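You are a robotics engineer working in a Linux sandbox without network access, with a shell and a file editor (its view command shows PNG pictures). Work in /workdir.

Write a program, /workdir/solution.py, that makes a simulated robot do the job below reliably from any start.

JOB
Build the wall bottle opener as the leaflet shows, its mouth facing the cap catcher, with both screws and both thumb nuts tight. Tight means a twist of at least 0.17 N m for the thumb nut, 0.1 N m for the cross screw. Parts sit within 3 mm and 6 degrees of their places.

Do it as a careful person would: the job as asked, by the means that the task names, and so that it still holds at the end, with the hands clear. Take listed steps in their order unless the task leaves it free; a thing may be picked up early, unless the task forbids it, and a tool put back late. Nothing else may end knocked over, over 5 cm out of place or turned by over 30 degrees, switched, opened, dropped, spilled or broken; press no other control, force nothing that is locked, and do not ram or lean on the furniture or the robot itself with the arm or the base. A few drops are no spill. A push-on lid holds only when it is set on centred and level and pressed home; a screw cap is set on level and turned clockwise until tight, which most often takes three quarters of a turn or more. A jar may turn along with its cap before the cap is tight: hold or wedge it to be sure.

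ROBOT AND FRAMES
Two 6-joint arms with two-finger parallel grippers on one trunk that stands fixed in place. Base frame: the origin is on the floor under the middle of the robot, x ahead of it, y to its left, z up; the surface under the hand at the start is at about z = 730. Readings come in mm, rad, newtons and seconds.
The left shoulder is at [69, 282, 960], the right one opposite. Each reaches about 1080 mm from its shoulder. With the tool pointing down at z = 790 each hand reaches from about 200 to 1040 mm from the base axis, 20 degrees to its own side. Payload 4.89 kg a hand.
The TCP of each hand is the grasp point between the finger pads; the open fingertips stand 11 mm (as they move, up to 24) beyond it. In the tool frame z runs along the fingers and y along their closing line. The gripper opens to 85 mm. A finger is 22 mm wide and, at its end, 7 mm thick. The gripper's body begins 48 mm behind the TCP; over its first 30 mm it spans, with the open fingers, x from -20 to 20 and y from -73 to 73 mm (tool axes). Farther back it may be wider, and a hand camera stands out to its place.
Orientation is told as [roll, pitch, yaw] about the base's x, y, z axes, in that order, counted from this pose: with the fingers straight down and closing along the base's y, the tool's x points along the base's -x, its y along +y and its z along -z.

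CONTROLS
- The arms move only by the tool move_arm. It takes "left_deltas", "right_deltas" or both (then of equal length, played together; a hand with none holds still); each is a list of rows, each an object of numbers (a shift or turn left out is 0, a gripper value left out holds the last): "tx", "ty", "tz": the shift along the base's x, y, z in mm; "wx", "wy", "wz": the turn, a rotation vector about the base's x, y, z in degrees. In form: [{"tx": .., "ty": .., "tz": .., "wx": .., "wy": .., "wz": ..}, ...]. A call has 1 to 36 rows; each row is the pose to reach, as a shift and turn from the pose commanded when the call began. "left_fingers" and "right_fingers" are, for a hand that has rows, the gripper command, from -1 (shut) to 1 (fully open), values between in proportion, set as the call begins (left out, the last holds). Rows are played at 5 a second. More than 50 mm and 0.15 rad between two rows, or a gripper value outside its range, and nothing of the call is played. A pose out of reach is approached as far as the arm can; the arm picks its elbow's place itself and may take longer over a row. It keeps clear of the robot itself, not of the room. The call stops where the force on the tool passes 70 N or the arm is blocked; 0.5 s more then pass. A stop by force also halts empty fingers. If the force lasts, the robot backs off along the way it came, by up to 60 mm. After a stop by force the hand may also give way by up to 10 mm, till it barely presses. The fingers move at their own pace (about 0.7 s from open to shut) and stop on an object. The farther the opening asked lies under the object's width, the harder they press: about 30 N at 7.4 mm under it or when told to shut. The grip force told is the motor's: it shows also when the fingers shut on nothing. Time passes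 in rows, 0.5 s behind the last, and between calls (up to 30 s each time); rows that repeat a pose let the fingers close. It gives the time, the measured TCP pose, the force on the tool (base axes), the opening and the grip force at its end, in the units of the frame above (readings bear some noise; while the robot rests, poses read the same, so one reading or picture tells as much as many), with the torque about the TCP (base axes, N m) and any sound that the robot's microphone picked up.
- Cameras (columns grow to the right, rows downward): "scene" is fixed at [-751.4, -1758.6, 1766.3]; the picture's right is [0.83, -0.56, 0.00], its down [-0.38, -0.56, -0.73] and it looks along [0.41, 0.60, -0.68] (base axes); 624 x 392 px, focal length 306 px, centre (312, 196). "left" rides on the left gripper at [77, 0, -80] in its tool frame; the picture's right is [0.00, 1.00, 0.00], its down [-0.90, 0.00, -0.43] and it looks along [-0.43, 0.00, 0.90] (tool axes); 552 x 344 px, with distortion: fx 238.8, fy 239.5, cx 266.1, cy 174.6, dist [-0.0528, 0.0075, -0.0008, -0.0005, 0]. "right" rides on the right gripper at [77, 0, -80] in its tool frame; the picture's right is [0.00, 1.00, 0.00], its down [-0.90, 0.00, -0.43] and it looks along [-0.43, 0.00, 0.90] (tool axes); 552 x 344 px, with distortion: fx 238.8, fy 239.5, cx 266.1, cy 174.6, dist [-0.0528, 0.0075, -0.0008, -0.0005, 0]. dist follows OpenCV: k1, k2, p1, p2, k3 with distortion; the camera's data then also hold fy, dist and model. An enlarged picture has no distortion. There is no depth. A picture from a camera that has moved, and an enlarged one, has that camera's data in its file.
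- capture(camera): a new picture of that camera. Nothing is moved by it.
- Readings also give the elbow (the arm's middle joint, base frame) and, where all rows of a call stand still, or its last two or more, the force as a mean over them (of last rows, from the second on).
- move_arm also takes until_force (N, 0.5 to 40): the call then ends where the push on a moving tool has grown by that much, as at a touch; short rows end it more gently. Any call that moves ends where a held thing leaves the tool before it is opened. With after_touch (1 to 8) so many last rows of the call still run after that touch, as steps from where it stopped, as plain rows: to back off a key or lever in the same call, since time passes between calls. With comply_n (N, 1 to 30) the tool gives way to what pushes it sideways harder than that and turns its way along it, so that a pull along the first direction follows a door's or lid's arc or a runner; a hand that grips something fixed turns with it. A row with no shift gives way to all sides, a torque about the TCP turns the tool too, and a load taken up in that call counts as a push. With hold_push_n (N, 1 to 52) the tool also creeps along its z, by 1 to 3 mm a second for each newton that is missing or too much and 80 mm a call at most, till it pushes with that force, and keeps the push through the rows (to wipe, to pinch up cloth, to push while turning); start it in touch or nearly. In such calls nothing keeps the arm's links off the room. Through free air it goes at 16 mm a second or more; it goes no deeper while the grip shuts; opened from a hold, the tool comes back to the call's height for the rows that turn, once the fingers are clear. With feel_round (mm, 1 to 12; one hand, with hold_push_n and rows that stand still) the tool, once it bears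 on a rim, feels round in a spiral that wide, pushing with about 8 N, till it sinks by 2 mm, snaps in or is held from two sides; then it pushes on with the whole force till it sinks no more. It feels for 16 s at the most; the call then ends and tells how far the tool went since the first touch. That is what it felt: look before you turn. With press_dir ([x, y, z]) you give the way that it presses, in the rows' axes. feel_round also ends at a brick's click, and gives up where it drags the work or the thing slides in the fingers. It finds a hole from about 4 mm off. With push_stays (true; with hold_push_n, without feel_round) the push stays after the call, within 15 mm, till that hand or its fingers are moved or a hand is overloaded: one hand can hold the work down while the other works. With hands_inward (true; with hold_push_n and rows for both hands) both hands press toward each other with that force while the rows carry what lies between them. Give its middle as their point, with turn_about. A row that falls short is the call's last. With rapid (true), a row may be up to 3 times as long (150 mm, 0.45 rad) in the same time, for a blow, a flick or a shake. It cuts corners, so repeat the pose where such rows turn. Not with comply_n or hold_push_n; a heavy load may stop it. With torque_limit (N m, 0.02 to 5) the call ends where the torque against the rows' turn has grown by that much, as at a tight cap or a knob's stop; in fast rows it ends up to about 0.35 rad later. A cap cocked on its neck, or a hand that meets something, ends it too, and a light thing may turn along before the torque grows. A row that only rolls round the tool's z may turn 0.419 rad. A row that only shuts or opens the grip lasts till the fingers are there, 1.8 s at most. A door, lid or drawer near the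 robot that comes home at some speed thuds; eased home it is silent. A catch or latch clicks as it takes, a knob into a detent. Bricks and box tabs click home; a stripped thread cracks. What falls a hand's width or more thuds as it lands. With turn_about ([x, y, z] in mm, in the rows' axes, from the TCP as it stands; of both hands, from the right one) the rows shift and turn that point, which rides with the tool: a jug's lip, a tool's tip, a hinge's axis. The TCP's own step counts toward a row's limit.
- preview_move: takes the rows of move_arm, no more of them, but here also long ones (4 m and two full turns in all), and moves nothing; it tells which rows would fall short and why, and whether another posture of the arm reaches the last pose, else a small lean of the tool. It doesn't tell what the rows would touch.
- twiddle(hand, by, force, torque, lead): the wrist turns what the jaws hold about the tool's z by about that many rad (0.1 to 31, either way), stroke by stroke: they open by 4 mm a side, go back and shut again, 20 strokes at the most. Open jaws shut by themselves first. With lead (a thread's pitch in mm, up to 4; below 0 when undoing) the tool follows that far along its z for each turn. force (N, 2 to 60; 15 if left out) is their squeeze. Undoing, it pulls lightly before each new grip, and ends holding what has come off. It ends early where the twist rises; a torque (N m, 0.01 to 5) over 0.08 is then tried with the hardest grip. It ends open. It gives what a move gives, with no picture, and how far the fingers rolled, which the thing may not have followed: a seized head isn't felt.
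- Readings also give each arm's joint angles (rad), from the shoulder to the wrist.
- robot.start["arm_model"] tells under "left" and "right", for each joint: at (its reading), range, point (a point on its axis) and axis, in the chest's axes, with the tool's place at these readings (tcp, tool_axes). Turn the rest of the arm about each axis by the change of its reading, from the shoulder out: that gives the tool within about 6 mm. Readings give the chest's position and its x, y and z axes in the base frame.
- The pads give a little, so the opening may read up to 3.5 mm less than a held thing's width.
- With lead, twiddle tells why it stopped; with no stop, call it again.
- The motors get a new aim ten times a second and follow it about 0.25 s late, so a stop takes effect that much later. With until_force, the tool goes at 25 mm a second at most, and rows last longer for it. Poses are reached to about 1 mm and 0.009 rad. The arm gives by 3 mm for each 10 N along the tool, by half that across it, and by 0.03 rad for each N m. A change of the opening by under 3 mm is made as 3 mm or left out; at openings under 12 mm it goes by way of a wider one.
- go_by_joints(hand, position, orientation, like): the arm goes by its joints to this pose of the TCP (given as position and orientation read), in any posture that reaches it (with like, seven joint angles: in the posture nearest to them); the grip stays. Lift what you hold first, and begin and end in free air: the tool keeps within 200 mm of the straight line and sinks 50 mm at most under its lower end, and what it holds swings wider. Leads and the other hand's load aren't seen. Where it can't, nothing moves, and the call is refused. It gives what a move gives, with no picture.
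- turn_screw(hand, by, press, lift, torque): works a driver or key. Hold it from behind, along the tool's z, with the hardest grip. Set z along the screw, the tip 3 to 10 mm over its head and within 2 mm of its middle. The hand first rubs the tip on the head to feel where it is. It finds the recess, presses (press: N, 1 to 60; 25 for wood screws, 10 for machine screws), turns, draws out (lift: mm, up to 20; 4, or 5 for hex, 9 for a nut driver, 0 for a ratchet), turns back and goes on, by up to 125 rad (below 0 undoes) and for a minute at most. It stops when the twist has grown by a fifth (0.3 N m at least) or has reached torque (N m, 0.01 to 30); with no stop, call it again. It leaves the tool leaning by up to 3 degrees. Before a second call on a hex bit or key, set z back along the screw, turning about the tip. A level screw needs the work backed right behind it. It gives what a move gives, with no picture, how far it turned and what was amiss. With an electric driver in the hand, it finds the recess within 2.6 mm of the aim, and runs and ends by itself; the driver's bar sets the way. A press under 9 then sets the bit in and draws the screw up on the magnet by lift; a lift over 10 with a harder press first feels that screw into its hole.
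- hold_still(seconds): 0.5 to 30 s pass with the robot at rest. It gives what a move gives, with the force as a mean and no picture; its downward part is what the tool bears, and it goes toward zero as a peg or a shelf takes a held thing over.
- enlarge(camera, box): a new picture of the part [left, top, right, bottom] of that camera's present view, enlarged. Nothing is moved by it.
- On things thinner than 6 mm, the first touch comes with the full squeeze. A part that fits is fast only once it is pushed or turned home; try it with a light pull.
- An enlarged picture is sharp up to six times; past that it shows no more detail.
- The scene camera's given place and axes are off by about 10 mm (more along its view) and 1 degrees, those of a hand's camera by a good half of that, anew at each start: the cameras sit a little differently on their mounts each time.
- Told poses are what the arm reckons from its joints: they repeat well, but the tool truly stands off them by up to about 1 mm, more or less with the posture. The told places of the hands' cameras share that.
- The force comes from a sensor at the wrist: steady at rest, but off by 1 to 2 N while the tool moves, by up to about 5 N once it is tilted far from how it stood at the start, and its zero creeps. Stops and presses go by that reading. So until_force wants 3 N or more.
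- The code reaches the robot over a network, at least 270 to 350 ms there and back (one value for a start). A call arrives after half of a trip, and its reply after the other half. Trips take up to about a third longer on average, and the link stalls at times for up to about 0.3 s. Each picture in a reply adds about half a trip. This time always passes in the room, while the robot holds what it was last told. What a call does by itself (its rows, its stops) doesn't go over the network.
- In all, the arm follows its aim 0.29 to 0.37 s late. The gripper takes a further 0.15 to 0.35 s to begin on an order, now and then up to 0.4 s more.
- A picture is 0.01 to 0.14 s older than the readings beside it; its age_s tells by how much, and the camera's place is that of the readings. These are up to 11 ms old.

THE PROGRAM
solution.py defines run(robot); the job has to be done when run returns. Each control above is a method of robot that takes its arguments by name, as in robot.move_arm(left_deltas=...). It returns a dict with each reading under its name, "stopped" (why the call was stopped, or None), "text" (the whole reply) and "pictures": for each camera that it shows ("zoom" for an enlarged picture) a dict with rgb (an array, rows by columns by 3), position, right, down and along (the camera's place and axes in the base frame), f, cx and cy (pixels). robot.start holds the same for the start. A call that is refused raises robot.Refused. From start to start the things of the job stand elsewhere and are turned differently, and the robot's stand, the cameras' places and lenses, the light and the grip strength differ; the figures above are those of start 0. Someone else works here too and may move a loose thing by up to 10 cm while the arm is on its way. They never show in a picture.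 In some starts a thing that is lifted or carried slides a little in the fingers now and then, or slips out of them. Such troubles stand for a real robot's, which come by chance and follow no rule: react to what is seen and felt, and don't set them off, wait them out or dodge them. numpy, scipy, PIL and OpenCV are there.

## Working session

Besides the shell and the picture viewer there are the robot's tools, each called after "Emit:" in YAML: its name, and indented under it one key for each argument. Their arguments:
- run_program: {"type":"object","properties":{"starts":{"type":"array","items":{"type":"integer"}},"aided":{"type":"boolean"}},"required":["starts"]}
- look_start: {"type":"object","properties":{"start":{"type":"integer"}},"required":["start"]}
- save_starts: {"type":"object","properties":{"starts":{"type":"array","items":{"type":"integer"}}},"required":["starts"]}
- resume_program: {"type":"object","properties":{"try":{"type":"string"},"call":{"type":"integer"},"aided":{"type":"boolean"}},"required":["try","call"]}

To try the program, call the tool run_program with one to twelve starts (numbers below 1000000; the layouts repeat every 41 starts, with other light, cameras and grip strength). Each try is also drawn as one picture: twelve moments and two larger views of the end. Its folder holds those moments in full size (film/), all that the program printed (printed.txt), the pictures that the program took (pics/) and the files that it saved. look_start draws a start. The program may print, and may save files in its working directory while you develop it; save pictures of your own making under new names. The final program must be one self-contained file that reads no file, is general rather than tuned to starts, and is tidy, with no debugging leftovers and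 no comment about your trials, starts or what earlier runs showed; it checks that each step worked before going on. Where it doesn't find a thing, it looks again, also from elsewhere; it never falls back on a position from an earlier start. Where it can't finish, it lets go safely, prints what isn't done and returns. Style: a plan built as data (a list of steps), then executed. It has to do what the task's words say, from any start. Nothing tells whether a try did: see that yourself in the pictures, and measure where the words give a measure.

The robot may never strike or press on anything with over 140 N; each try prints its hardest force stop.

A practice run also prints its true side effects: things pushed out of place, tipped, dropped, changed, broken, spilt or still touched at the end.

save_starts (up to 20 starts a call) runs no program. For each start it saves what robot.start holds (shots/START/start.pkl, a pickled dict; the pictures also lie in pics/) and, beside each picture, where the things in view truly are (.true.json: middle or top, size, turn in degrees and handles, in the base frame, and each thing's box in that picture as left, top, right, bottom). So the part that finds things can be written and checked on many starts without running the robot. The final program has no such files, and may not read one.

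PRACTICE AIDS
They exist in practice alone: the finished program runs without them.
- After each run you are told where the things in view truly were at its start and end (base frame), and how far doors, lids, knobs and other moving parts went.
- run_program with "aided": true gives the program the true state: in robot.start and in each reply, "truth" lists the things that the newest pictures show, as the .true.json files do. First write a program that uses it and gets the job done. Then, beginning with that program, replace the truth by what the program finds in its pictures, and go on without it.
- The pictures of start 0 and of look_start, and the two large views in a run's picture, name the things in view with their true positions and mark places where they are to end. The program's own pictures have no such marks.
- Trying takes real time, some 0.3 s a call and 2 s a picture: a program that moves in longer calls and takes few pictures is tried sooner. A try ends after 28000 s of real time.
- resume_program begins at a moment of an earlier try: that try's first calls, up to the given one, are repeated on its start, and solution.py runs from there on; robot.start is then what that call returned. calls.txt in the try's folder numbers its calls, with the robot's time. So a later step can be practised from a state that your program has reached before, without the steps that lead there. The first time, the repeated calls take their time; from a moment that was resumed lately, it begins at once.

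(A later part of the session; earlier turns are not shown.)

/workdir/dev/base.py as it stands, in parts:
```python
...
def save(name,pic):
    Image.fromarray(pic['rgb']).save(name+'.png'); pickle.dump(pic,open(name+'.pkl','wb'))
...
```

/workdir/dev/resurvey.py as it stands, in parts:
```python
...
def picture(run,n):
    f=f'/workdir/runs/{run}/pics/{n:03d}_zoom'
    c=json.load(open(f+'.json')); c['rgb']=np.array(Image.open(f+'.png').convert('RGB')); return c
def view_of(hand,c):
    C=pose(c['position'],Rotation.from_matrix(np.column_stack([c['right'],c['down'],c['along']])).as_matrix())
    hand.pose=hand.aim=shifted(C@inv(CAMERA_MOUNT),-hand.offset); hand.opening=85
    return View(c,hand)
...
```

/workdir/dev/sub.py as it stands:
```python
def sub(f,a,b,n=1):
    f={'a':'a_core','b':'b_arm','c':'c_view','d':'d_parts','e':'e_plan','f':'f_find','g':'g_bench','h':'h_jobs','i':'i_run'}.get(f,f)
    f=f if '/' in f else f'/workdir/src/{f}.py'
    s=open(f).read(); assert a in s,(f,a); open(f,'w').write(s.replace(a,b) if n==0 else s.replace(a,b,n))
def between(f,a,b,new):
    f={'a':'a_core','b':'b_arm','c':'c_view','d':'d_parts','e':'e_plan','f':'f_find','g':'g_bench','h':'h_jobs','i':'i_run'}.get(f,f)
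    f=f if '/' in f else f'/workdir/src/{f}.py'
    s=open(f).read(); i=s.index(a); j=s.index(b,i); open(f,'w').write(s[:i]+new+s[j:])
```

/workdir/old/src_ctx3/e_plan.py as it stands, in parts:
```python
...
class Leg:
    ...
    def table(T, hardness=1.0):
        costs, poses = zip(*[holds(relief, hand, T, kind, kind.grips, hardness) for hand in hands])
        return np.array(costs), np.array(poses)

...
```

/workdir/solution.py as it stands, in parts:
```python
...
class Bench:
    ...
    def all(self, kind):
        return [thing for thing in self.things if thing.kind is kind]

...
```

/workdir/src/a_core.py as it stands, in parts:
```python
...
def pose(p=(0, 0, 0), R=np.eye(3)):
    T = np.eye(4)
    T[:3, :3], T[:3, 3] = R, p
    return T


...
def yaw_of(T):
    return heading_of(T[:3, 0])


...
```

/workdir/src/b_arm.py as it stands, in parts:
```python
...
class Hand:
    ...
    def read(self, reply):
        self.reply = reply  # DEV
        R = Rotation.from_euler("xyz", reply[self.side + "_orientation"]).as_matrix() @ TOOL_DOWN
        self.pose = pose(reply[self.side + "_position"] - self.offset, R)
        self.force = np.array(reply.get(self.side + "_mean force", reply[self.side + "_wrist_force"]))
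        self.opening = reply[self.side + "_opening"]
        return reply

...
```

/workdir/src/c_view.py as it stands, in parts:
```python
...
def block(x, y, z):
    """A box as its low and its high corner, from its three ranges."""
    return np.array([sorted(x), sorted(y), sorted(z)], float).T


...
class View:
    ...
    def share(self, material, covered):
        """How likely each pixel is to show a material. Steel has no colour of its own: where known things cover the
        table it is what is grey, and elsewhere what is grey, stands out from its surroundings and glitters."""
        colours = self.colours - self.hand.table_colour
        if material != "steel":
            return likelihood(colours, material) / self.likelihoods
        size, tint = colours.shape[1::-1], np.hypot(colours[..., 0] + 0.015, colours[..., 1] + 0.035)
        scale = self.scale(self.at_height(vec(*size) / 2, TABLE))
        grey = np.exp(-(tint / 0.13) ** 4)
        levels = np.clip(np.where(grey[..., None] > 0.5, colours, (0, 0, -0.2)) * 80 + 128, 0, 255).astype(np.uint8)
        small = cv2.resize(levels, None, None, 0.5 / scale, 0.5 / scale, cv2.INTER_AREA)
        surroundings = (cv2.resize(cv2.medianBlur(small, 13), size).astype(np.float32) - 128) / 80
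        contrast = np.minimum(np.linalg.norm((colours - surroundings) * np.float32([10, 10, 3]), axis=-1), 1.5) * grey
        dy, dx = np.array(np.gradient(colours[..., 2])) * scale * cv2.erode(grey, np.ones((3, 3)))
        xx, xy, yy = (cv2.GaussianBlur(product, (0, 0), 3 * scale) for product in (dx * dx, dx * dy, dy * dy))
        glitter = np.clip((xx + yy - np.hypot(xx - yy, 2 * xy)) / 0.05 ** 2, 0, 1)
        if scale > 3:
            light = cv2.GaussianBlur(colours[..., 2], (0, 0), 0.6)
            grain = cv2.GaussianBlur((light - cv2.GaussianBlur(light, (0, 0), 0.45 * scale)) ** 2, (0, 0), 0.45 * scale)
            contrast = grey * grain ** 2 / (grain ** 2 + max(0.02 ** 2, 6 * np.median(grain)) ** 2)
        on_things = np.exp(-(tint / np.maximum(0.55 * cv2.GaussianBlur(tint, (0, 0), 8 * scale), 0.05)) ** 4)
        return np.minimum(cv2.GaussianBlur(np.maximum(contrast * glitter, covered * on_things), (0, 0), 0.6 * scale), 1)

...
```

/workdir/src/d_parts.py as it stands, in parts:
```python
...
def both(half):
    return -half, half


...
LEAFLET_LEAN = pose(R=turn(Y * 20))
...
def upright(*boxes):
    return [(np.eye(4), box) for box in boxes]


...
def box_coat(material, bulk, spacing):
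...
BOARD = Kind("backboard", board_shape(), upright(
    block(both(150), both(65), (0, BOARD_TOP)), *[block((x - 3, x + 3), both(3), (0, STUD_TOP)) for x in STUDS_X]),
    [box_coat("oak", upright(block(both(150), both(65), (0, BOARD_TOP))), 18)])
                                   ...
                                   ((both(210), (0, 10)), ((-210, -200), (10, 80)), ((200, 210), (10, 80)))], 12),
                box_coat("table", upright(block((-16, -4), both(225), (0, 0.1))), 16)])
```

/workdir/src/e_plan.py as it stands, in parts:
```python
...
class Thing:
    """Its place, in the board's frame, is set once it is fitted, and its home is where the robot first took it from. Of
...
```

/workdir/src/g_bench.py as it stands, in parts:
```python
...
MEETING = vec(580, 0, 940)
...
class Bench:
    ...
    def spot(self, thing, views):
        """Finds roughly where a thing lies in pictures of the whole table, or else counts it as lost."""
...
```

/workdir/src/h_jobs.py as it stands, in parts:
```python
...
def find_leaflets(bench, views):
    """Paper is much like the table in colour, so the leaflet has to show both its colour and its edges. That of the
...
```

```bash
cd /workdir && cp -r src old/src_ctx13c && cat > /tmp/e3.py <<'EOF'
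exec(open('/workdir/dev/sub.py').read())
sub('c','''        """How likely each pixel is to show a material. Steel has no colour of its own: where known things cover the
        table it is what is grey, and elsewhere what is grey, stands out from its surroundings and glitters."""
        colours = self.colours - self.hand.table_colour
''','''        """How likely each pixel is to show a material. Print is anything but the table. Steel has no colour of its own:
        where known things cover the table it is what is grey, and elsewhere what is grey, stands out from its
        surroundings and glitters."""
        colours = self.colours - self.hand.table_colour
        if material == "print":
            return 1 - self.share("table", covered)
''')
sub('d','''                box_coat("table", upright(block((-16, -4), both(225), (0, 0.1))), 16)])
''','''                box_coat("print", [(LEAFLET_LEAN, block((0, 0.1), both(200), z)) for z in ((20, 30), (55, 65))], 16),
                box_coat("table", upright(block((-16, -4), both(225), (0, 0.1))), 16)])
''')
EOF
python3 /tmp/e3.py; cat src/*.py | grep -v '# DEV$' > /tmp/cand.py; python3 -m py_compile /tmp/cand.py; awk 'length>120' /tmp/cand.py | wc -l
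cat > dev/tleaf13.py <<'EOF'
import sys; part=int(sys.argv[1]); sys.argv=['x','/tmp/cand.py']
exec(open('/workdir/dev/resurvey.py').read())
import os
runs=sorted((os.path.basename(d) for d in glob.glob('/workdir/runs/03[0-4]_*')+glob.glob('/workdir/runs/029_*')),key=lambda r:int(r.split('start')[1])%41)[part::2]
for run in runs:
    b=Bench(rb); numbers=sorted(int(f.split('/')[-1].split('_')[0]) for f in glob.glob(f'/workdir/runs/{run}/pics/*_zoom.json'))
    views=[view_of(b.hands[i//6],picture(run,n)) for i,n in enumerate(numbers[:12])]
    for k,h in enumerate(b.hands): h.table_colour=np.median([views[6*k+i].colours[::4,::4] for i in (0,1,4,5)],axis=(0,1,2))
    board=Thing(BOARD,pose(MEETING),lost=True); b.spot(board,views); b.things=[board]
    found=[find_leaflets(b,views)[0].pose for _ in range(2)]
    k=int(run.split('start')[1]); print(f'{k%41:02d}',k,*[f'{T[:2,3].round()} {yaw_of(T):.0f}' for T in found],flush=True)
EOF
(OMP_NUM_THREADS=1 timeout 300 python3 dev/tleaf13.py 0 > /tmp/o1 & OMP_NUM_THREADS=1 timeout 300 python3 dev/tleaf13.py 1 > /tmp/o2; wait); sort /tmp/o1 /tmp/o2
```

```text
0
00 164 [977.  61.] -2 [977.  61.] -2
00 205 [985.  58.] -2 [985.  58.] -2
01 165 [986.  -3.] 1 [986.  -3.] 1
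02 166 [1037.  -79.] -1 [1037.  -79.] -1
03 167 [918. -84.] 4 [918. -84.] 4
04 168 [977.  36.] -1 [977.  36.] -1
05 169 [935.  58.] 2 [930.  55.] 1
06 170 [ 978. -111.] 4 [ 980. -111.] 3
07 171 [976.  52.] 1 [976.  52.] 1
08 172 [ 926. -129.] 0 [ 926. -129.] 0
09 132 [941. -34.] -0 [941. -34.] -1
09 173 [937. -35.] -0 [937. -35.] -0
10 174 [918.  44.] 0 [918.  44.] 0
11 175 [990.  50.] 0 [990.  50.] 0
12 176 [930. -50.] -5 [930. -50.] -5
13 177 [942. -16.] -2 [939. -16.] -3
14 178 [1095.  -60.] -0 [1095.  -60.] -0
15 179 [993.  54.] 0 [993.  54.] 0
16 180 [979. 110.] -3 [979. 110.] -3
17 140 [1034.  -74.] -3 [1034.  -74.] -3
17 181 [1035.  -72.] -2 [1035.  -72.] -2
18 182 [1029.   18.] -0 [1036.   19.] -2
19 142 [928.  66.] 3 [928.  66.] 3
19 183 [926.  62.] 2 [926.  62.] 2
20 143 [1034. -116.] 1 [1034. -116.] 1
20 184 [1030. -117.] 1 [1030. -117.] 1
21 144 [975.  -3.] 1 [975.  -3.] 1
21 185 [986.  -8.] 2 [986.  -8.] 2
22 145 [980. -45.] 0 [980. -45.] 0
22 145 [980. -45.] 0 [980. -45.] 0
22 186 [986. -46.] 0 [986. -46.] 0
23 146 [979. -17.] 4 [979. -17.] 4
23 187 [978.  -5.] 6 [978.  -5.] 6
24 147 [916.   5.] -1 [916.   5.] -1
24 188 [913.   7.] -3 [913.   7.] -3
25 148 [976.  77.] 4 [976.  77.] 4
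25 189 [970.  75.] 5 [969.  82.] 5
26 149 [960. 149.] -1 [960. 149.] -1
26 149 [960. 149.] -1 [960. 149.] -1
26 190 [962. 151.] -0 [962. 151.] -0
26 190 [962. 151.] 0 [962. 151.] 0
27 150 [946. -24.] -1 [946. -24.] -1
27 191 [937. -23.] -3 [937. -23.] -3
28 151 [975. 186.] -4 [975. 186.] -4
28 192 [962. 188.] -3 [962. 188.] -3
29 152 [1010.   40.] -1 [1010.   40.] -1
29 193 [1018.   43.] -0 [1018.   43.] -0
30 153 [975. 102.] 1 [975. 102.] 1
30 194 [984. 103.] -1 [984. 103.] -1
31 154 [977.  61.] 0 [977.  61.] 0
31 195 [971.  65.] -2 [971.  65.] -2
32 155 [933. -44.] -0 [933. -44.] -0
32 196 [930. -52.] 0 [930. -52.] 0
33 156 [973.  92.] 0 [973.  92.] 0
33 197 [989.  92.] 0 [989.  92.] 0
34 157 [935. 105.] -0 [935. 105.] -0
34 198 [928.  96.] 2 [928.  96.] 2
35 158 [927.  39.] 3 [927.  39.] 3
35 199 [930.  40.] 3 [930.  40.] 3
36 159 [ 926. -107.] -2 [ 926. -108.] -2
36 200 [ 909. -108.] -2 [ 909. -108.] -2
37 160 [934.   3.] -2 [934.   3.] -2
37 201 [932.   3.] 1 [932.   3.] 1
38 161 [1027.   28.] -0 [1027.   28.] -0
38 202 [1016.   29.] -0 [1016.   29.] -0
39 162 [1021.   65.] -2 [1021.   65.] -2
39 203 [1020.   56.] -3 [1020.   56.] -3
40 163 [1032.   23.] 0 [1032.   23.] 0
40 204 [1033.   26.] 2 [1033.   26.] 2
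```

```bash
cd /workdir && (OMP_NUM_THREADS=1 python3 dev/resurvey.py /tmp/cand.py 034_start196 | grep -v guess > /tmp/o2 & OMP_NUM_THREADS=1 python3 dev/resurvey.py /tmp/cand.py 034_start190 | grep -v guess > /tmp/o1; wait); cat /tmp/o1; echo; cat /tmp/o2; cp /tmp/cand.py solution.py; python3 /tmp/chk.py; diff old/final_b.py solution.py; cp solution.py old/final_c.py; md5sum solution.py
```

```text
backboard False [628.1 111.6 730. ] 128
leaflet False [955.1 148.4 732.1] 0
leaflet False [940.1 700.  730. ] 0
panel rack False [ 754.4 -206.6  730. ] 58
bottom panel False [ 729.2 -247.3  738. ] 58
side panel False [ 755.8 -207.3  738. ] 58
side panel False [ 782.  -166.6  738. ] 57
nut board False [911.5  68.7 730. ] 89
screw block False [911.9 228.6 730. ] -91
opener False [609.5 322.3 730. ] -90
slat False [856.2 -78.6 730. ] -83
slat False [1077.1 -169.3  730. ] -17
thumb nut False [800.3 305.5 730. ] -3
thumb nut False [ 876.6 -105.   730. ] 6
screwdriver False [936.6 455.8 739. ] 175
screw False [841.6 -15.  732.4] 177
screw False [814.6  58.5 732.4] 9

backboard False [598.3 -86.  730. ] 36
leaflet False [933.5 -50.3 732.1] 0
leaflet False [918.5 700.  730. ] 0
panel rack False [ 632.9 -336.7  730. ] 121
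bottom panel False [ 657.5 -377.6  738. ] 120
side panel False [ 633.5 -336.9  738. ] 121
side panel False [ 608.8 -295.4  738. ] 120
nut board False [863.7 -79.9 730. ] -90
screw block False [863.5  80.7 730. ] -89
opener False [536.9 146.4 730. ] 41
slat False [ 843.7 -192.3  730. ] 88
slat False [ 865.3 -389.1  730. ] 160
thumb nut False [ 843.8 -233.9  730. ] -2
thumb nut False [ 863.2 -160.6  742.3] -157
screwdriver False [728.  239.9 739. ] 144
screw False [826.5  -4.9 732.4] 34
screw False [754.2 124.3 732.4] 14
unused globals {'run', 'SIDE_X'}
unread attrs set()
368,369c368,370
<         """How likely each pixel is to show a material. Steel has no colour of its own: where known things cover the
<         table it is what is grey, and elsewhere what is grey, stands out from its surroundings and glitters."""
---
>         """How likely each pixel is to show a material. Print is anything but the table. Steel has no colour of its own:
>         where known things cover the table it is what is grey, and elsewhere what is grey, stands out from its
>         surroundings and glitters."""
370a372,373
>         if material == "print":
>             return 1 - self.share("table", covered)
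908a912
>                 box_coat("print", [(LEAFLET_LEAN, block((0, 0.1), both(200), z)) for z in ((20, 30), (55, 65))], 16),
4b2195f4b534ea3faf629f3c1bbe4097  solution.py
```

Emit:
run_program:
  starts: [190,206,207,208,209,210,211,212,213,214,215]

```text
start 190: the program ran to its end; ended at 1903 s after 594 calls; force stops 0; side effects: none; picture: runs/035_start190/film.png
truly, at the start (base frame, mm): oak backboard middle [629.0, 113.0, 771.0], turned 129.0 degrees; notched catcher side middle [782.0, -165.0, 766.0], turned -122.0 degrees; notched catcher side middle [756.0, -205.0, 766.0], turned -122.0 degrees; catcher bottom middle [731.0, -246.0, 762.0], turned -122.0 degrees; front slat middle [858.0, -77.0, 736.0], turned -82.0 degrees; front slat middle [1080.0, -166.0, 736.0], turned 164.0 degrees; cast opener middle [610.0, 323.0, 746.0], turned -89.0 degrees; thumb nut middle [879.0, -102.0, 740.0], turned 35.0 degrees; thumb nut middle [801.0, 307.0, 737.0], turned 167.0 degrees; cross screw middle [836.0, -13.0, 734.0], turned 2.0 degrees; panel rack middle [756.0, -205.0, 743.0], turned -122.0 degrees; cross screwdriver middle [837.0, 466.0, 745.0], turned -4.0 degrees; opener blank middle [718.0, 608.0, 741.0], turned 0.0 degrees
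truly, at the end (base frame, mm): oak backboard middle [629.0, 112.0, 771.0], turned 129.0 degrees; notched catcher side middle [530.0, 151.0, 772.0], turned 40.0 degrees; notched catcher side middle [610.0, 216.0, 772.0], turned 39.0 degrees; catcher bottom middle [546.0, 213.0, 768.0], turned -50.0 degrees; front slat middle [587.0, 163.0, 800.0], turned -51.0 degrees; front slat middle [554.0, 203.0, 800.0], turned 129.0 degrees; cast opener middle [676.0, 55.0, 763.0], turned 129.0 degrees; thumb nut middle [554.0, 204.0, 813.0], turned 28.0 degrees; thumb nut middle [587.0, 163.0, 813.0], turned -32.0 degrees; cross screw middle [652.0, 35.0, 748.0], turned 19.0 degrees; maple bottle opener middle [623.0, -715.0, 741.0], turned -90.0 degrees; backing square middle [663.0, 690.0, 736.0], turned -90.0 degrees; walnut bottle opener middle [623.0, -795.0, 741.0], turned -90.0 degrees; opener blank middle [718.0, 608.0, 741.0], turned 0.0 degrees; heel block middle [748.0, 690.0, 743.0], turned -90.0 degrees
Could not seat the opener in its pocket: the opener slipped out of the fingers.
Could not stand the bottom panel in its groove: the bottom panel slipped out of the fingers.
The bottle opener is built.

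start 206: the program ran to its end; ended at 1898 s after 624 calls; force stops 0; side effects: none; picture: runs/035_start206/film.png
truly, at the start (base frame, mm): oak backboard middle [768.0, 50.0, 771.0], turned -90.0 degrees; notched catcher side middle [697.0, -213.0, 766.0], turned -88.0 degrees; notched catcher side middle [698.0, -261.0, 766.0], turned -88.0 degrees; catcher bottom middle [700.0, -309.0, 762.0], turned -88.0 degrees; front slat middle [906.0, -125.0, 736.0], turned -28.0 degrees; front slat middle [621.0, -9.0, 736.0], turned -126.0 degrees; cast opener middle [501.0, 226.0, 746.0], turned -33.0 degrees; thumb nut middle [822.0, -182.0, 737.0], turned -173.0 degrees; thumb nut middle [881.0, 293.0, 737.0], turned -109.0 degrees; cross screw middle [872.0, 174.0, 734.0], turned 178.0 degrees; cross screw middle [880.0, 243.0, 734.0], turned -79.0 degrees; panel rack middle [698.0, -261.0, 743.0], turned -88.0 degrees; cross screwdriver middle [678.0, 352.0, 745.0], turned -39.0 degrees; nut board middle [913.0, 20.0, 743.0], turned -90.0 degrees
truly, at the end (base frame, mm): oak backboard middle [764.0, 45.0, 771.0], turned -92.0 degrees; notched catcher side middle [710.0, -45.0, 772.0], turned -2.0 degrees; notched catcher side middle [814.0, -48.0, 772.0], turned -2.0 degrees; catcher bottom middle [761.0, -85.0, 768.0], turned -92.0 degrees; front slat middle [761.0, -72.0, 800.0], turned -92.0 degrees; front slat middle [763.0, -20.0, 800.0], turned -91.0 degrees; cast opener middle [766.0, 121.0, 763.0], turned -92.0 degrees; thumb nut middle [763.0, -21.0, 813.0], turned 12.0 degrees; thumb nut middle [761.0, -73.0, 813.0], turned 44.0 degrees; cross screw middle [735.0, 121.0, 748.0], turned -47.0 degrees; cross screw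 middle [797.0, 119.0, 748.0], turned 146.0 degrees; backing square middle [663.0, 640.0, 736.0], turned -90.0 degrees; maple bottle opener middle [623.0, -765.0, 741.0], turned -90.0 degrees; opener blank middle [718.0, 558.0, 741.0], turned 0.0 degrees; walnut bottle opener middle [623.0, -845.0, 741.0], turned -90.0 degrees; heel block middle [748.0, 640.0, 743.0], turned -90.0 degrees
Could not put the screwdriver back: the screwdriver slipped out of the fingers.
Could not stand the bottom panel in its groove: the bottom panel slipped out of the fingers.
The bottle opener is built.

start 207: the program ran to its end; ended at 1786 s after 542 calls; force stops 0; side effects: none; picture: runs/035_start207/film.png
truly, at the start (base frame, mm): oak backboard middle [742.0, -43.0, 771.0], turned -178.0 degrees; notched catcher side middle [729.0, -209.0, 766.0], turned -90.0 degrees; notched catcher side middle [729.0, -257.0, 766.0], turned -90.0 degrees; catcher bottom middle [728.0, -305.0, 762.0], turned -90.0 degrees; front slat middle [881.0, -220.0, 736.0], turned -98.0 degrees; front slat middle [954.0, -465.0, 736.0], turned -174.0 degrees; cast opener middle [624.0, 103.0, 746.0], turned -103.0 degrees; thumb nut middle [973.0, 172.0, 737.0], turned -21.0 degrees; thumb nut middle [986.0, -33.0, 740.0], turned -155.0 degrees; cross screw middle [814.0, -152.0, 734.0], turned 111.0 degrees; cross screw middle [732.0, -159.0, 734.0], turned 103.0 degrees; panel rack middle [729.0, -257.0, 743.0], turned -90.0 degrees; cross screwdriver middle [813.0, 165.0, 745.0], turned 34.0 degrees
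truly, at the end (base frame, mm): oak backboard middle [740.0, -44.0, 771.0], turned -178.0 degrees; notched catcher side middle [650.0, -98.0, 772.0], turned -88.0 degrees; notched catcher side middle [647.0, 5.0, 772.0], turned -88.0 degrees; catcher bottom middle [610.0, -48.0, 768.0], turned 2.0 degrees; front slat middle [674.0, -46.0, 800.0], turned 2.0 degrees; front slat middle [623.0, -48.0, 800.0], turned 2.0 degrees; cast opener middle [815.0, -41.0, 763.0], turned -178.0 degrees; thumb nut middle [674.0, -46.0, 813.0], turned 73.0 degrees; thumb nut middle [622.0, -48.0, 813.0], turned -44.0 degrees; cross screw middle [816.0, -72.0, 748.0], turned 72.0 degrees; cross screw middle [814.0, -10.0, 748.0], turned -92.0 degrees; backing square middle [713.0, 540.0, 736.0], turned -90.0 degrees
The bottle opener is built.

start 208: the program ran to its end; ended at 1957 s after 518 calls; force stops 0; side effects: none; picture: runs/035_start208/film.png
truly, at the start (base frame, mm): oak backboard middle [739.0, -110.0, 771.0], turned -93.0 degrees; notched catcher side middle [669.0, -352.0, 766.0], turned -73.0 degrees; notched catcher side middle [683.0, -398.0, 766.0], turned -73.0 degrees; catcher bottom middle [698.0, -444.0, 762.0], turned -73.0 degrees; front slat middle [522.0, -97.0, 736.0], turned 124.0 degrees; front slat middle [477.0, -264.0, 736.0], turned -30.0 degrees; cast opener middle [718.0, 116.0, 746.0], turned 71.0 degrees; thumb nut middle [810.0, 138.0, 737.0], turned -72.0 degrees; thumb nut middle [787.0, -427.0, 737.0], turned -71.0 degrees; cross screw middle [621.0, 123.0, 734.0], turned 90.0 degrees; cross screw middle [624.0, -156.0, 734.0], turned -139.0 degrees; panel rack middle [683.0, -398.0, 743.0], turned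 -73.0 degrees; cross screwdriver middle [856.0, 233.0, 745.0], turned 1.0 degrees; screw block middle [863.0, 30.0, 741.0], turned -90.0 degrees; opener blank middle [668.0, 408.0, 741.0], turned 0.0 degrees
truly, at the end (base frame, mm): oak backboard middle [737.0, -112.0, 771.0], turned -94.0 degrees; notched catcher side middle [679.0, -199.0, 772.0], turned -4.0 degrees; notched catcher side middle [782.0, -207.0, 772.0], turned -4.0 degrees; catcher bottom middle [727.0, -241.0, 768.0], turned -94.0 degrees; front slat middle [729.0, -229.0, 800.0], turned 86.0 degrees; front slat middle [733.0, -177.0, 800.0], turned -94.0 degrees; cast opener middle [742.0, -36.0, 763.0], turned -94.0 degrees; thumb nut middle [729.0, -229.0, 813.0], turned 108.0 degrees; thumb nut middle [732.0, -177.0, 813.0], turned -14.0 degrees; cross screw middle [711.0, -35.0, 748.0], turned -24.0 degrees; cross screw middle [773.0, -39.0, 748.0], turned 128.0 degrees; backing square middle [613.0, 490.0, 736.0], turned -90.0 degrees; jig base middle [678.0, 700.0, 771.0], turned -90.0 degrees; heel block middle [698.0, 490.0, 743.0], turned -90.0 degrees; opener blank middle [668.0, 408.0, 741.0], turned 0.0 degrees; panel rack middle [683.0, -398.0, 743.0], turned -73.0 degrees
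The bottle opener is built.

start 209: the program ran to its end; ended at 1980 s after 635 calls; force stops 0; side effects: none; picture: runs/035_start209/film.png
truly, at the start (base frame, mm): oak backboard middle [768.0, 0.0, 771.0], turned -90.0 degrees; notched catcher side middle [744.0, -218.0, 766.0], turned -96.0 degrees; notched catcher side middle [739.0, -266.0, 766.0], turned -96.0 degrees; catcher bottom middle [735.0, -313.0, 762.0], turned -96.0 degrees; front slat middle [918.0, -172.0, 736.0], turned -157.0 degrees; front slat middle [929.0, -354.0, 736.0], turned 107.0 degrees; cast opener middle [591.0, 27.0, 746.0], turned -83.0 degrees; thumb nut middle [673.0, -55.0, 737.0], turned -142.0 degrees; thumb nut middle [650.0, -237.0, 737.0], turned -117.0 degrees; cross screw middle [869.0, 199.0, 734.0], turned -158.0 degrees; cross screw middle [659.0, 279.0, 734.0], turned -138.0 degrees; panel rack middle [739.0, -266.0, 743.0], turned -96.0 degrees
truly, at the end (base frame, mm): oak backboard middle [772.0, -2.0, 771.0], turned -88.0 degrees; notched catcher side middle [826.0, -93.0, 772.0], turned 2.0 degrees; notched catcher side middle [722.0, -96.0, 772.0], turned 2.0 degrees; catcher bottom middle [775.0, -132.0, 768.0], turned -88.0 degrees; front slat middle [773.0, -68.0, 800.0], turned -88.0 degrees; front slat middle [775.0, -120.0, 800.0], turned 92.0 degrees; cast opener middle [770.0, 73.0, 763.0], turned -88.0 degrees; thumb nut middle [775.0, -120.0, 813.0], turned 67.0 degrees; thumb nut middle [773.0, -68.0, 813.0], turned 86.0 degrees; cross screw middle [800.0, 73.0, 748.0], turned 143.0 degrees; cross screw middle [738.0, 72.0, 748.0], turned -5.0 degrees; backing square middle [663.0, 590.0, 736.0], turned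 -90.0 degrees; maple bottle opener middle [623.0, -815.0, 741.0], turned -90.0 degrees; opener blank middle [718.0, 508.0, 741.0], turned 0.0 degrees; heel block middle [748.0, 590.0, 743.0], turned -90.0 degrees
Could not lay the second slat over its stud: the slat is not where it was seen.
The bottle opener is built.

start 210: the program ran to its end; ended at 1840 s after 579 calls; force stops 0; side effects: none; picture: runs/035_start210/film.png
truly, at the start (base frame, mm): oak backboard middle [617.0, 71.0, 771.0], turned 79.0 degrees; notched catcher side middle [639.0, -150.0, 766.0], turned -78.0 degrees; notched catcher side middle [649.0, -197.0, 766.0], turned -78.0 degrees; catcher bottom middle [660.0, -244.0, 762.0], turned -78.0 degrees; front slat middle [852.0, -140.0, 736.0], turned -93.0 degrees; front slat middle [807.0, -289.0, 736.0], turned 84.0 degrees; cast opener middle [799.0, 291.0, 746.0], turned -141.0 degrees; thumb nut middle [870.0, -88.0, 737.0], turned 165.0 degrees; thumb nut middle [709.0, 283.0, 737.0], turned -92.0 degrees; cross screw middle [829.0, 175.0, 734.0], turned 76.0 degrees; cross screw middle [846.0, 106.0, 734.0], turned -13.0 degrees; panel rack middle [649.0, -197.0, 743.0], turned -78.0 degrees; cross screwdriver middle [774.0, 388.0, 745.0], turned -5.0 degrees; nut board middle [863.0, 20.0, 743.0], turned -90.0 degrees; screw block middle [863.0, 180.0, 741.0], turned -90.0 degrees
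truly, at the end (base frame, mm): oak backboard middle [616.0, 68.0, 771.0], turned 79.0 degrees; notched catcher side middle [686.0, 148.0, 772.0], turned -11.0 degrees; notched catcher side middle [583.0, 168.0, 772.0], turned -11.0 degrees; catcher bottom middle [642.0, 196.0, 768.0], turned -101.0 degrees; front slat middle [639.0, 184.0, 800.0], turned -101.0 degrees; front slat middle [629.0, 133.0, 800.0], turned 79.0 degrees; cast opener middle [602.0, -5.0, 763.0], turned 79.0 degrees; thumb nut middle [640.0, 184.0, 813.0], turned 48.0 degrees; thumb nut middle [629.0, 133.0, 813.0], turned 79.0 degrees; cross screw middle [632.0, -11.0, 748.0], turned 31.0 degrees; cross screw middle [571.0, 1.0, 748.0], turned -30.0 degrees; backing square middle [613.0, 640.0, 736.0], turned -90.0 degrees; maple bottle opener middle [573.0, -765.0, 741.0], turned -90.0 degrees; opener blank middle [668.0, 558.0, 741.0], turned 0.0 degrees; heel block middle [698.0, 640.0, 743.0], turned -90.0 degrees; walnut bottle opener middle [573.0, -845.0, 741.0], turned -90.0 degrees
Could not set the first screw in its hole: the fingers missed the screw.
The bottle opener is built.

start 211: the program ran to its end; ended at 1672 s after 524 calls; force stops 0; side effects: none; picture: runs/035_start211/film.png
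truly, at the start (base frame, mm): oak backboard middle [772.0, -100.0, 771.0], turned -84.0 degrees; notched catcher side middle [725.0, -333.0, 766.0], turned -63.0 degrees; notched catcher side middle [747.0, -376.0, 766.0], turned -63.0 degrees; catcher bottom middle [768.0, -419.0, 762.0], turned -63.0 degrees; front slat middle [888.0, -308.0, 736.0], turned -88.0 degrees; front slat middle [957.0, -404.0, 736.0], turned 30.0 degrees; cast opener middle [599.0, -4.0, 746.0], turned 95.0 degrees; thumb nut middle [897.0, -270.0, 737.0], turned -2.0 degrees; thumb nut middle [611.0, -207.0, 737.0], turned -176.0 degrees; cross screw middle [663.0, -90.0, 734.0], turned 167.0 degrees; cross screw middle [866.0, 83.0, 734.0], turned -180.0 degrees; cross screwdriver middle [677.0, 204.0, 745.0], turned -36.0 degrees; panel rack middle [747.0, -376.0, 743.0], turned -63.0 degrees
truly, at the end (base frame, mm): oak backboard middle [770.0, -105.0, 771.0], turned -84.0 degrees; notched catcher side middle [727.0, -202.0, 772.0], turned 6.0 degrees; notched catcher side middle [831.0, -191.0, 772.0], turned 6.0 degrees; catcher bottom middle [783.0, -234.0, 768.0], turned -84.0 degrees; front slat middle [777.0, -170.0, 800.0], turned -84.0 degrees; front slat middle [781.0, -222.0, 800.0], turned 96.0 degrees; cast opener middle [763.0, -30.0, 763.0], turned -84.0 degrees; thumb nut middle [782.0, -223.0, 813.0], turned -136.0 degrees; thumb nut middle [777.0, -171.0, 813.0], turned 4.0 degrees; cross screw middle [732.0, -33.0, 748.0], turned -25.0 degrees; cross screw middle [794.0, -27.0, 748.0], turned -71.0 degrees; backing square middle [663.0, 490.0, 736.0], turned -90.0 degrees; jig base middle [728.0, 700.0, 771.0], turned -90.0 degrees; heel block middle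 [748.0, 490.0, 743.0], turned -90.0 degrees
The bottle opener is built.

start 212: the program ran to its end; ended at 1666 s after 502 calls; force stops 0; side effects: none; picture: runs/035_start212/film.png
truly, at the start (base frame, mm): oak backboard middle [657.0, -33.0, 771.0], turned 4.0 degrees; notched catcher side middle [775.0, -220.0, 766.0], turned -85.0 degrees; notched catcher side middle [779.0, -268.0, 766.0], turned -85.0 degrees; catcher bottom middle [783.0, -316.0, 762.0], turned -85.0 degrees; front slat middle [861.0, -398.0, 736.0], turned -85.0 degrees; front slat middle [639.0, -269.0, 736.0], turned -27.0 degrees; cast opener middle [731.0, 140.0, 746.0], turned -112.0 degrees; thumb nut middle [784.0, 211.0, 737.0], turned 163.0 degrees; thumb nut middle [898.0, -290.0, 737.0], turned -20.0 degrees; cross screw middle [664.0, 62.0, 734.0], turned -86.0 degrees; cross screw middle [610.0, 126.0, 734.0], turned 163.0 degrees; panel rack middle [779.0, -268.0, 743.0], turned -85.0 degrees; cross screwdriver middle [723.0, 334.0, 745.0], turned 3.0 degrees
truly, at the end (base frame, mm): oak backboard middle [655.0, -29.0, 771.0], turned 4.0 degrees; notched catcher side middle [751.0, -75.0, 772.0], turned -86.0 degrees; notched catcher side middle [744.0, 29.0, 772.0], turned -86.0 degrees; catcher bottom middle [785.0, -20.0, 768.0], turned 4.0 degrees; front slat middle [773.0, -21.0, 800.0], turned 4.0 degrees; front slat middle [721.0, -25.0, 800.0], turned 4.0 degrees; cast opener middle [580.0, -35.0, 763.0], turned 4.0 degrees; thumb nut middle [721.0, -25.0, 813.0], turned -30.0 degrees; thumb nut middle [773.0, -21.0, 813.0], turned 179.0 degrees; cross screw middle [578.0, -4.0, 748.0], turned -113.0 degrees; cross screw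 middle [583.0, -65.0, 748.0], turned 45.0 degrees; backing square middle [663.0, 590.0, 736.0], turned -90.0 degrees; maple bottle opener middle [623.0, -815.0, 741.0], turned -90.0 degrees; opener blank middle [718.0, 508.0, 741.0], turned 0.0 degrees; heel block middle [748.0, 590.0, 743.0], turned -90.0 degrees
The bottle opener is built.

start 213: the program ran to its end; ended at 1780 s after 535 calls; force stops 0; side effects: none; picture: runs/035_start213/film.png
truly, at the start (base frame, mm): oak backboard middle [728.0, -100.0, 771.0], turned 84.0 degrees; notched catcher side middle [698.0, -319.0, 766.0], turned -83.0 degrees; notched catcher side middle [704.0, -367.0, 766.0], turned -83.0 degrees; catcher bottom middle [709.0, -414.0, 762.0], turned -83.0 degrees; front slat middle [576.0, -258.0, 736.0], turned -13.0 degrees; front slat middle [849.0, -443.0, 736.0], turned 97.0 degrees; cast opener middle [629.0, 145.0, 746.0], turned -154.0 degrees; thumb nut middle [617.0, -259.0, 737.0], turned 98.0 degrees; thumb nut middle [567.0, 19.0, 737.0], turned -131.0 degrees; cross screw middle [904.0, -240.0, 734.0], turned 11.0 degrees; cross screw middle [900.0, 123.0, 734.0], turned -137.0 degrees; panel rack middle [704.0, -367.0, 743.0], turned -83.0 degrees; nut board middle [863.0, -130.0, 743.0], turned -90.0 degrees; cross screwdriver middle [780.0, 176.0, 745.0], turned -39.0 degrees; opener blank middle [668.0, 408.0, 741.0], turned 0.0 degrees
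truly, at the end (base frame, mm): oak backboard middle [725.0, -102.0, 771.0], turned 85.0 degrees; notched catcher side middle [785.0, -15.0, 772.0], turned -5.0 degrees; notched catcher side middle [681.0, -6.0, 772.0], turned -5.0 degrees; catcher bottom middle [736.0, 28.0, 768.0], turned -95.0 degrees; front slat middle [731.0, -36.0, 800.0], turned 85.0 degrees; front slat middle [736.0, 16.0, 800.0], turned 85.0 degrees; cast opener middle [718.0, -176.0, 763.0], turned 85.0 degrees; thumb nut middle [735.0, 16.0, 813.0], turned -59.0 degrees; thumb nut middle [731.0, -36.0, 813.0], turned 43.0 degrees; cross screw middle [687.0, -174.0, 748.0], turned -54.0 degrees; backing square middle [613.0, 490.0, 736.0], turned -90.0 degrees; jig base middle [678.0, 700.0, 771.0], turned -90.0 degrees; heel block middle [698.0, 490.0, 743.0], turned -90.0 degrees; opener blank middle [668.0, 408.0, 741.0], turned 0.0 degrees; maple bottle opener middle [573.0, -915.0, 741.0], turned -90.0 degrees
Could not lay the second slat over its stud: the fingers missed the slat.
The bottle opener is built.

start 214: the program ran to its end; ended at 1768 s after 528 calls; force stops 0; side effects: none; picture: runs/035_start214/film.png
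truly, at the start (base frame, mm): oak backboard middle [614.0, 72.0, 771.0], turned 170.0 degrees; notched catcher side middle [688.0, -117.0, 766.0], turned -66.0 degrees; notched catcher side middle [707.0, -161.0, 766.0], turned -66.0 degrees; catcher bottom middle [727.0, -205.0, 762.0], turned -66.0 degrees; front slat middle [760.0, -280.0, 736.0], turned -90.0 degrees; front slat middle [858.0, -375.0, 736.0], turned -154.0 degrees; cast opener middle [731.0, 236.0, 746.0], turned 39.0 degrees; thumb nut middle [870.0, -365.0, 749.0], turned -71.0 degrees; thumb nut middle [583.0, -140.0, 737.0], turned -28.0 degrees; cross screw middle [606.0, 314.0, 734.0], turned -178.0 degrees; cross screw middle [875.0, -139.0, 734.0], turned -124.0 degrees; panel rack middle [707.0, -161.0, 743.0], turned -66.0 degrees; nut board middle [863.0, -30.0, 743.0], turned -90.0 degrees; cross screwdriver middle [766.0, 351.0, 745.0], turned 3.0 degrees
truly, at the end (base frame, mm): oak backboard middle [612.0, 74.0, 771.0], turned 169.0 degrees; notched catcher side middle [532.0, 143.0, 772.0], turned -101.0 degrees; notched catcher side middle [512.0, 40.0, 772.0], turned -101.0 degrees; catcher bottom middle [484.0, 99.0, 768.0], turned -11.0 degrees; front slat middle [547.0, 86.0, 800.0], turned -11.0 degrees; front slat middle [496.0, 96.0, 800.0], turned -11.0 degrees; cast opener middle [686.0, 60.0, 763.0], turned 169.0 degrees; thumb nut middle [547.0, 87.0, 813.0], turned 95.0 degrees; thumb nut middle [496.0, 96.0, 813.0], turned 175.0 degrees; cross screw middle [692.0, 90.0, 748.0], turned -104.0 degrees; backing square middle [613.0, 590.0, 736.0], turned -90.0 degrees; maple bottle opener middle [573.0, -815.0, 741.0], turned -90.0 degrees; opener blank middle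 [668.0, 508.0, 741.0], turned 0.0 degrees; heel block middle [698.0, 590.0, 743.0], turned -90.0 degrees; jig base middle [678.0, 800.0, 771.0], turned -90.0 degrees; walnut bottle opener middle [573.0, -895.0, 741.0], turned -90.0 degrees
The bottle opener is built.

start 215: the program ran to its end; ended at 1991 s after 631 calls; force stops 0; side effects: none; picture: runs/035_start215/film.png
truly, at the start (base frame, mm): oak backboard middle [653.0, -2.0, 771.0], turned 13.0 degrees; notched catcher side middle [675.0, -180.0, 766.0], turned -116.0 degrees; notched catcher side middle [654.0, -223.0, 766.0], turned -116.0 degrees; catcher bottom middle [632.0, -266.0, 762.0], turned -116.0 degrees; front slat middle [929.0, -305.0, 736.0], turned -47.0 degrees; front slat middle [563.0, -400.0, 736.0], turned -121.0 degrees; cast opener middle [728.0, 211.0, 746.0], turned -140.0 degrees; thumb nut middle [691.0, 128.0, 737.0], turned -17.0 degrees; thumb nut middle [775.0, -181.0, 737.0], turned 115.0 degrees; cross screw middle [797.0, 227.0, 734.0], turned 81.0 degrees; cross screw middle [857.0, 47.0, 734.0], turned -91.0 degrees; cross screwdriver middle [634.0, 329.0, 745.0], turned 4.0 degrees; panel rack middle [654.0, -223.0, 743.0], turned -116.0 degrees
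truly, at the end (base frame, mm): oak backboard middle [655.0, -3.0, 771.0], turned 13.0 degrees; notched catcher side middle [733.0, 69.0, 772.0], turned -77.0 degrees; notched catcher side middle [756.0, -33.0, 772.0], turned -77.0 degrees; catcher bottom middle [782.0, 26.0, 768.0], turned -167.0 degrees; front slat middle [770.0, 24.0, 800.0], turned 13.0 degrees; front slat middle [720.0, 12.0, 800.0], turned 13.0 degrees; cast opener middle [581.0, -19.0, 763.0], turned 13.0 degrees; thumb nut middle [719.0, 12.0, 813.0], turned -179.0 degrees; thumb nut middle [770.0, 23.0, 813.0], turned -58.0 degrees; cross screw middle [589.0, -49.0, 748.0], turned 57.0 degrees; backing square middle [613.0, 590.0, 736.0], turned -90.0 degrees; maple bottle opener middle [573.0, -815.0, 741.0], turned -90.0 degrees; opener blank middle [668.0, 508.0, 741.0], turned 0.0 degrees; heel block middle [698.0, 590.0, 743.0], turned -90.0 degrees; jig base middle [678.0, 800.0, 771.0], turned -90.0 degrees; walnut bottle opener middle [573.0, -895.0, 741.0], turned -90.0 degrees
Could not set the second screw in its hole: the screw slipped out of the fingers.
Could not drive the first screw tight: the screwdriver slipped out of the fingers.
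The bottle opener is built.
```

```bash
cd /workdir && cat > dev/verify35.py <<'EOF'
import numpy as np, json, glob
from PIL import Image, ImageDraw
# board; sides; bottom; slats; opener; nuts; screws  (x, y, yaw)
E={190:[(629,112,129),[(530,151,40),(610,216,39)],[(546,213,-50)],[(587,163,-51),(554,203,129)],[(676,55,129)],[(554,204),(587,163)],[(652,35)]],
206:[(764,45,-92),[(710,-45,-2),(814,-48,-2)],[(761,-85,-92)],[(761,-72,-92),(763,-20,-91)],[(766,121,-92)],[(763,-21),(761,-73)],[(735,121),(797,119)]],
207:[(740,-44,-178),[(650,-98,-88),(647,5,-88)],[(610,-48,2)],[(674,-46,2),(623,-48,2)],[(815,-41,-178)],[(674,-46),(622,-48)],[(816,-72),(814,-10)]],
208:[(737,-112,-94),[(679,-199,-4),(782,-207,-4)],[(727,-241,-94)],[(729,-229,86),(733,-177,-94)],[(742,-36,-94)],[(729,-229),(732,-177)],[(711,-35),(773,-39)]],
209:[(772,-2,-88),[(826,-93,2),(722,-96,2)],[(775,-132,-88)],[(773,-68,-88),(775,-120,92)],[(770,73,-88)],[(775,-120),(773,-68)],[(800,73),(738,72)]],
210:[(616,68,79),[(686,148,-11),(583,168,-11)],[(642,196,-101)],[(639,184,-101),(629,133,79)],[(602,-5,79)],[(640,184),(629,133)],[(632,-11),(571,1)]],
211:[(770,-105,-84),[(727,-202,6),(831,-191,6)],[(783,-234,-84)],[(777,-170,-84),(781,-222,96)],[(763,-30,-84)],[(782,-223),(777,-171)],[(732,-33),(794,-27)]],
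212:[(655,-29,4),[(751,-75,-86),(744,29,-86)],[(785,-20,4)],[(773,-21,4),(721,-25,4)],[(580,-35,4)],[(721,-25),(773,-21)],[(578,-4),(583,-65)]],
213:[(725,-102,85),[(785,-15,-5),(681,-6,-5)],[(736,28,-95)],[(731,-36,85),(736,16,85)],[(718,-176,85)],[(735,16),(731,-36)],[(687,-174)]],
214:[(612,74,169),[(532,143,-101),(512,40,-101)],[(484,99,-11)],[(547,86,-11),(496,96,-11)],[(686,60,169)],[(547,87),(496,96)],[(692,90)]],
215:[(655,-3,13),[(733,69,-77),(756,-33,-77)],[(782,26,-167)],[(770,24,13),(720,12,13)],[(581,-19,13)],[(719,12),(770,23)],[(589,-49)]]}
P=[([(92,52),(92,-52)],90,180),([(130,0)],0,180),([(66,0),(118,0)],0,180),([(-75,0)],0,360),([(66,0),(118,0)],0,0),([(-75,31),(-75,-31)],0,0)]
tiles=[]
for k,(b,*groups) in E.items():
    a=np.radians(b[2]); R=np.array([[np.cos(a),-np.sin(a)],[np.sin(a),np.cos(a)]]); d=[];t=[]
    for g,(places,yaw,per) in zip(groups,P):
        for q in g:
            d.append(min(np.linalg.norm(R.T@(np.array(q[:2])-b[:2])-p) for p in places))
            if per: t.append(abs((q[2]-b[2]-yaw+per/2)%per-per/2))
    print(k,'worst offset %.1f mm, worst turn %d deg'%(max(d),max(t)))
    if len(groups[-1])<2:
        S=[np.r_[R@p+b[:2],755] for p in np.array(P[-1][0])]; O=np.r_[R@(-75,0)+b[:2],760]; found=[]
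        for f in sorted(glob.glob(f'/workdir/runs/035_start{k}/pics/*_zoom.json'),key=lambda f:-int(f.split('/')[-1].split('_')[0]))[:45]:
            c=json.load(open(f)); pr=lambda p:(c['f']*((p-c['position'])@c['right'])/((p-c['position'])@c['along'])+c['cx'],c['f']*((p-c['position'])@c['down'])/((p-c['position'])@c['along'])+c['cy'])
            if all(12<pr(s)[0]<540 and 12<pr(s)[1]<332 for s in S):
                side=abs((np.array(c['position'][:2])-O[:2])@R[:,1])/(c['position'][2]-O[2])
                u,v=pr(O); r=60*c['f']/((O-c['position'])@c['along']); n=f.split('/')[-1].split('_')[0]
                found.append((side,n,Image.open(f[:-4]+'png').convert('RGB').crop((u-r,v-r,u+r,v+r)).resize((280,280),Image.BICUBIC)))
        for side,n,im in sorted(found,key=lambda x:x[0])[:2]:
            ImageDraw.Draw(im).text((4,4),f'{k} pic {n}',fill='yellow'); tiles.append(im)
out=Image.new('RGB',(280*4,280*((len(tiles)+3)//4)))
for i,t in enumerate(tiles): out.paste(t,(280*(i%4),280*(i//4)))
out.save('/workdir/pics/a.png')
EOF
python3 dev/verify35.py; md5sum solution.py runs/035_start215/solution.py; rm -rf __pycache__
```

```text
190 worst offset 1.5 mm, worst turn 1 deg
206 worst offset 1.6 mm, worst turn 1 deg
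207 worst offset 1.2 mm, worst turn 0 deg
208 worst offset 1.2 mm, worst turn 0 deg
209 worst offset 1.5 mm, worst turn 0 deg
210 worst offset 1.5 mm, worst turn 0 deg
211 worst offset 1.4 mm, worst turn 0 deg
212 worst offset 0.9 mm, worst turn 0 deg
213 worst offset 0.9 mm, worst turn 0 deg
214 worst offset 0.6 mm, worst turn 0 deg
215 worst offset 1.3 mm, worst turn 0 deg
4b2195f4b534ea3faf629f3c1bbe4097  solution.py
4b2195f4b534ea3faf629f3c1bbe4097  runs/035_start215/solution.py
```

View /workdir/pics/a.png

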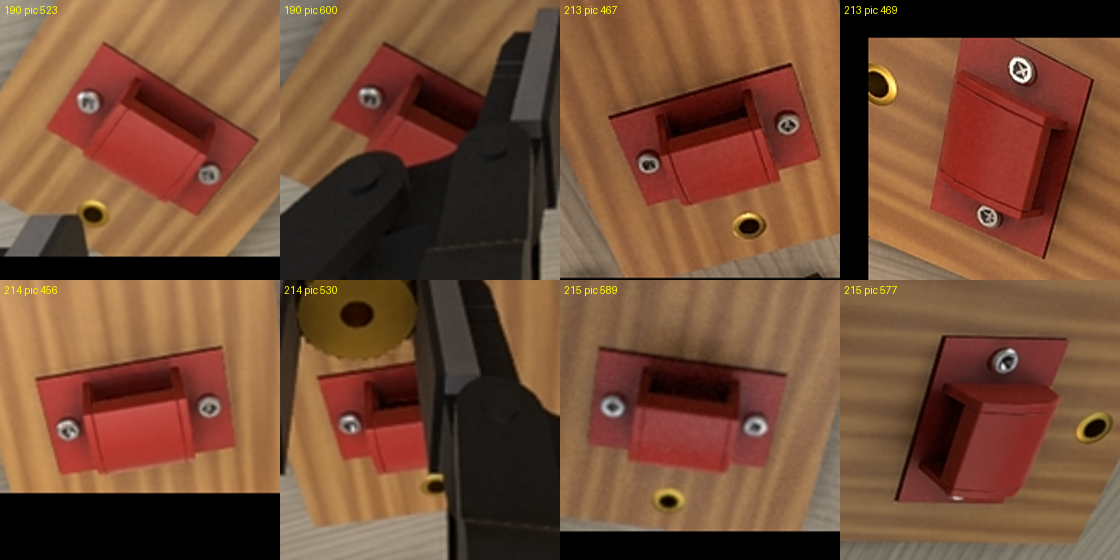

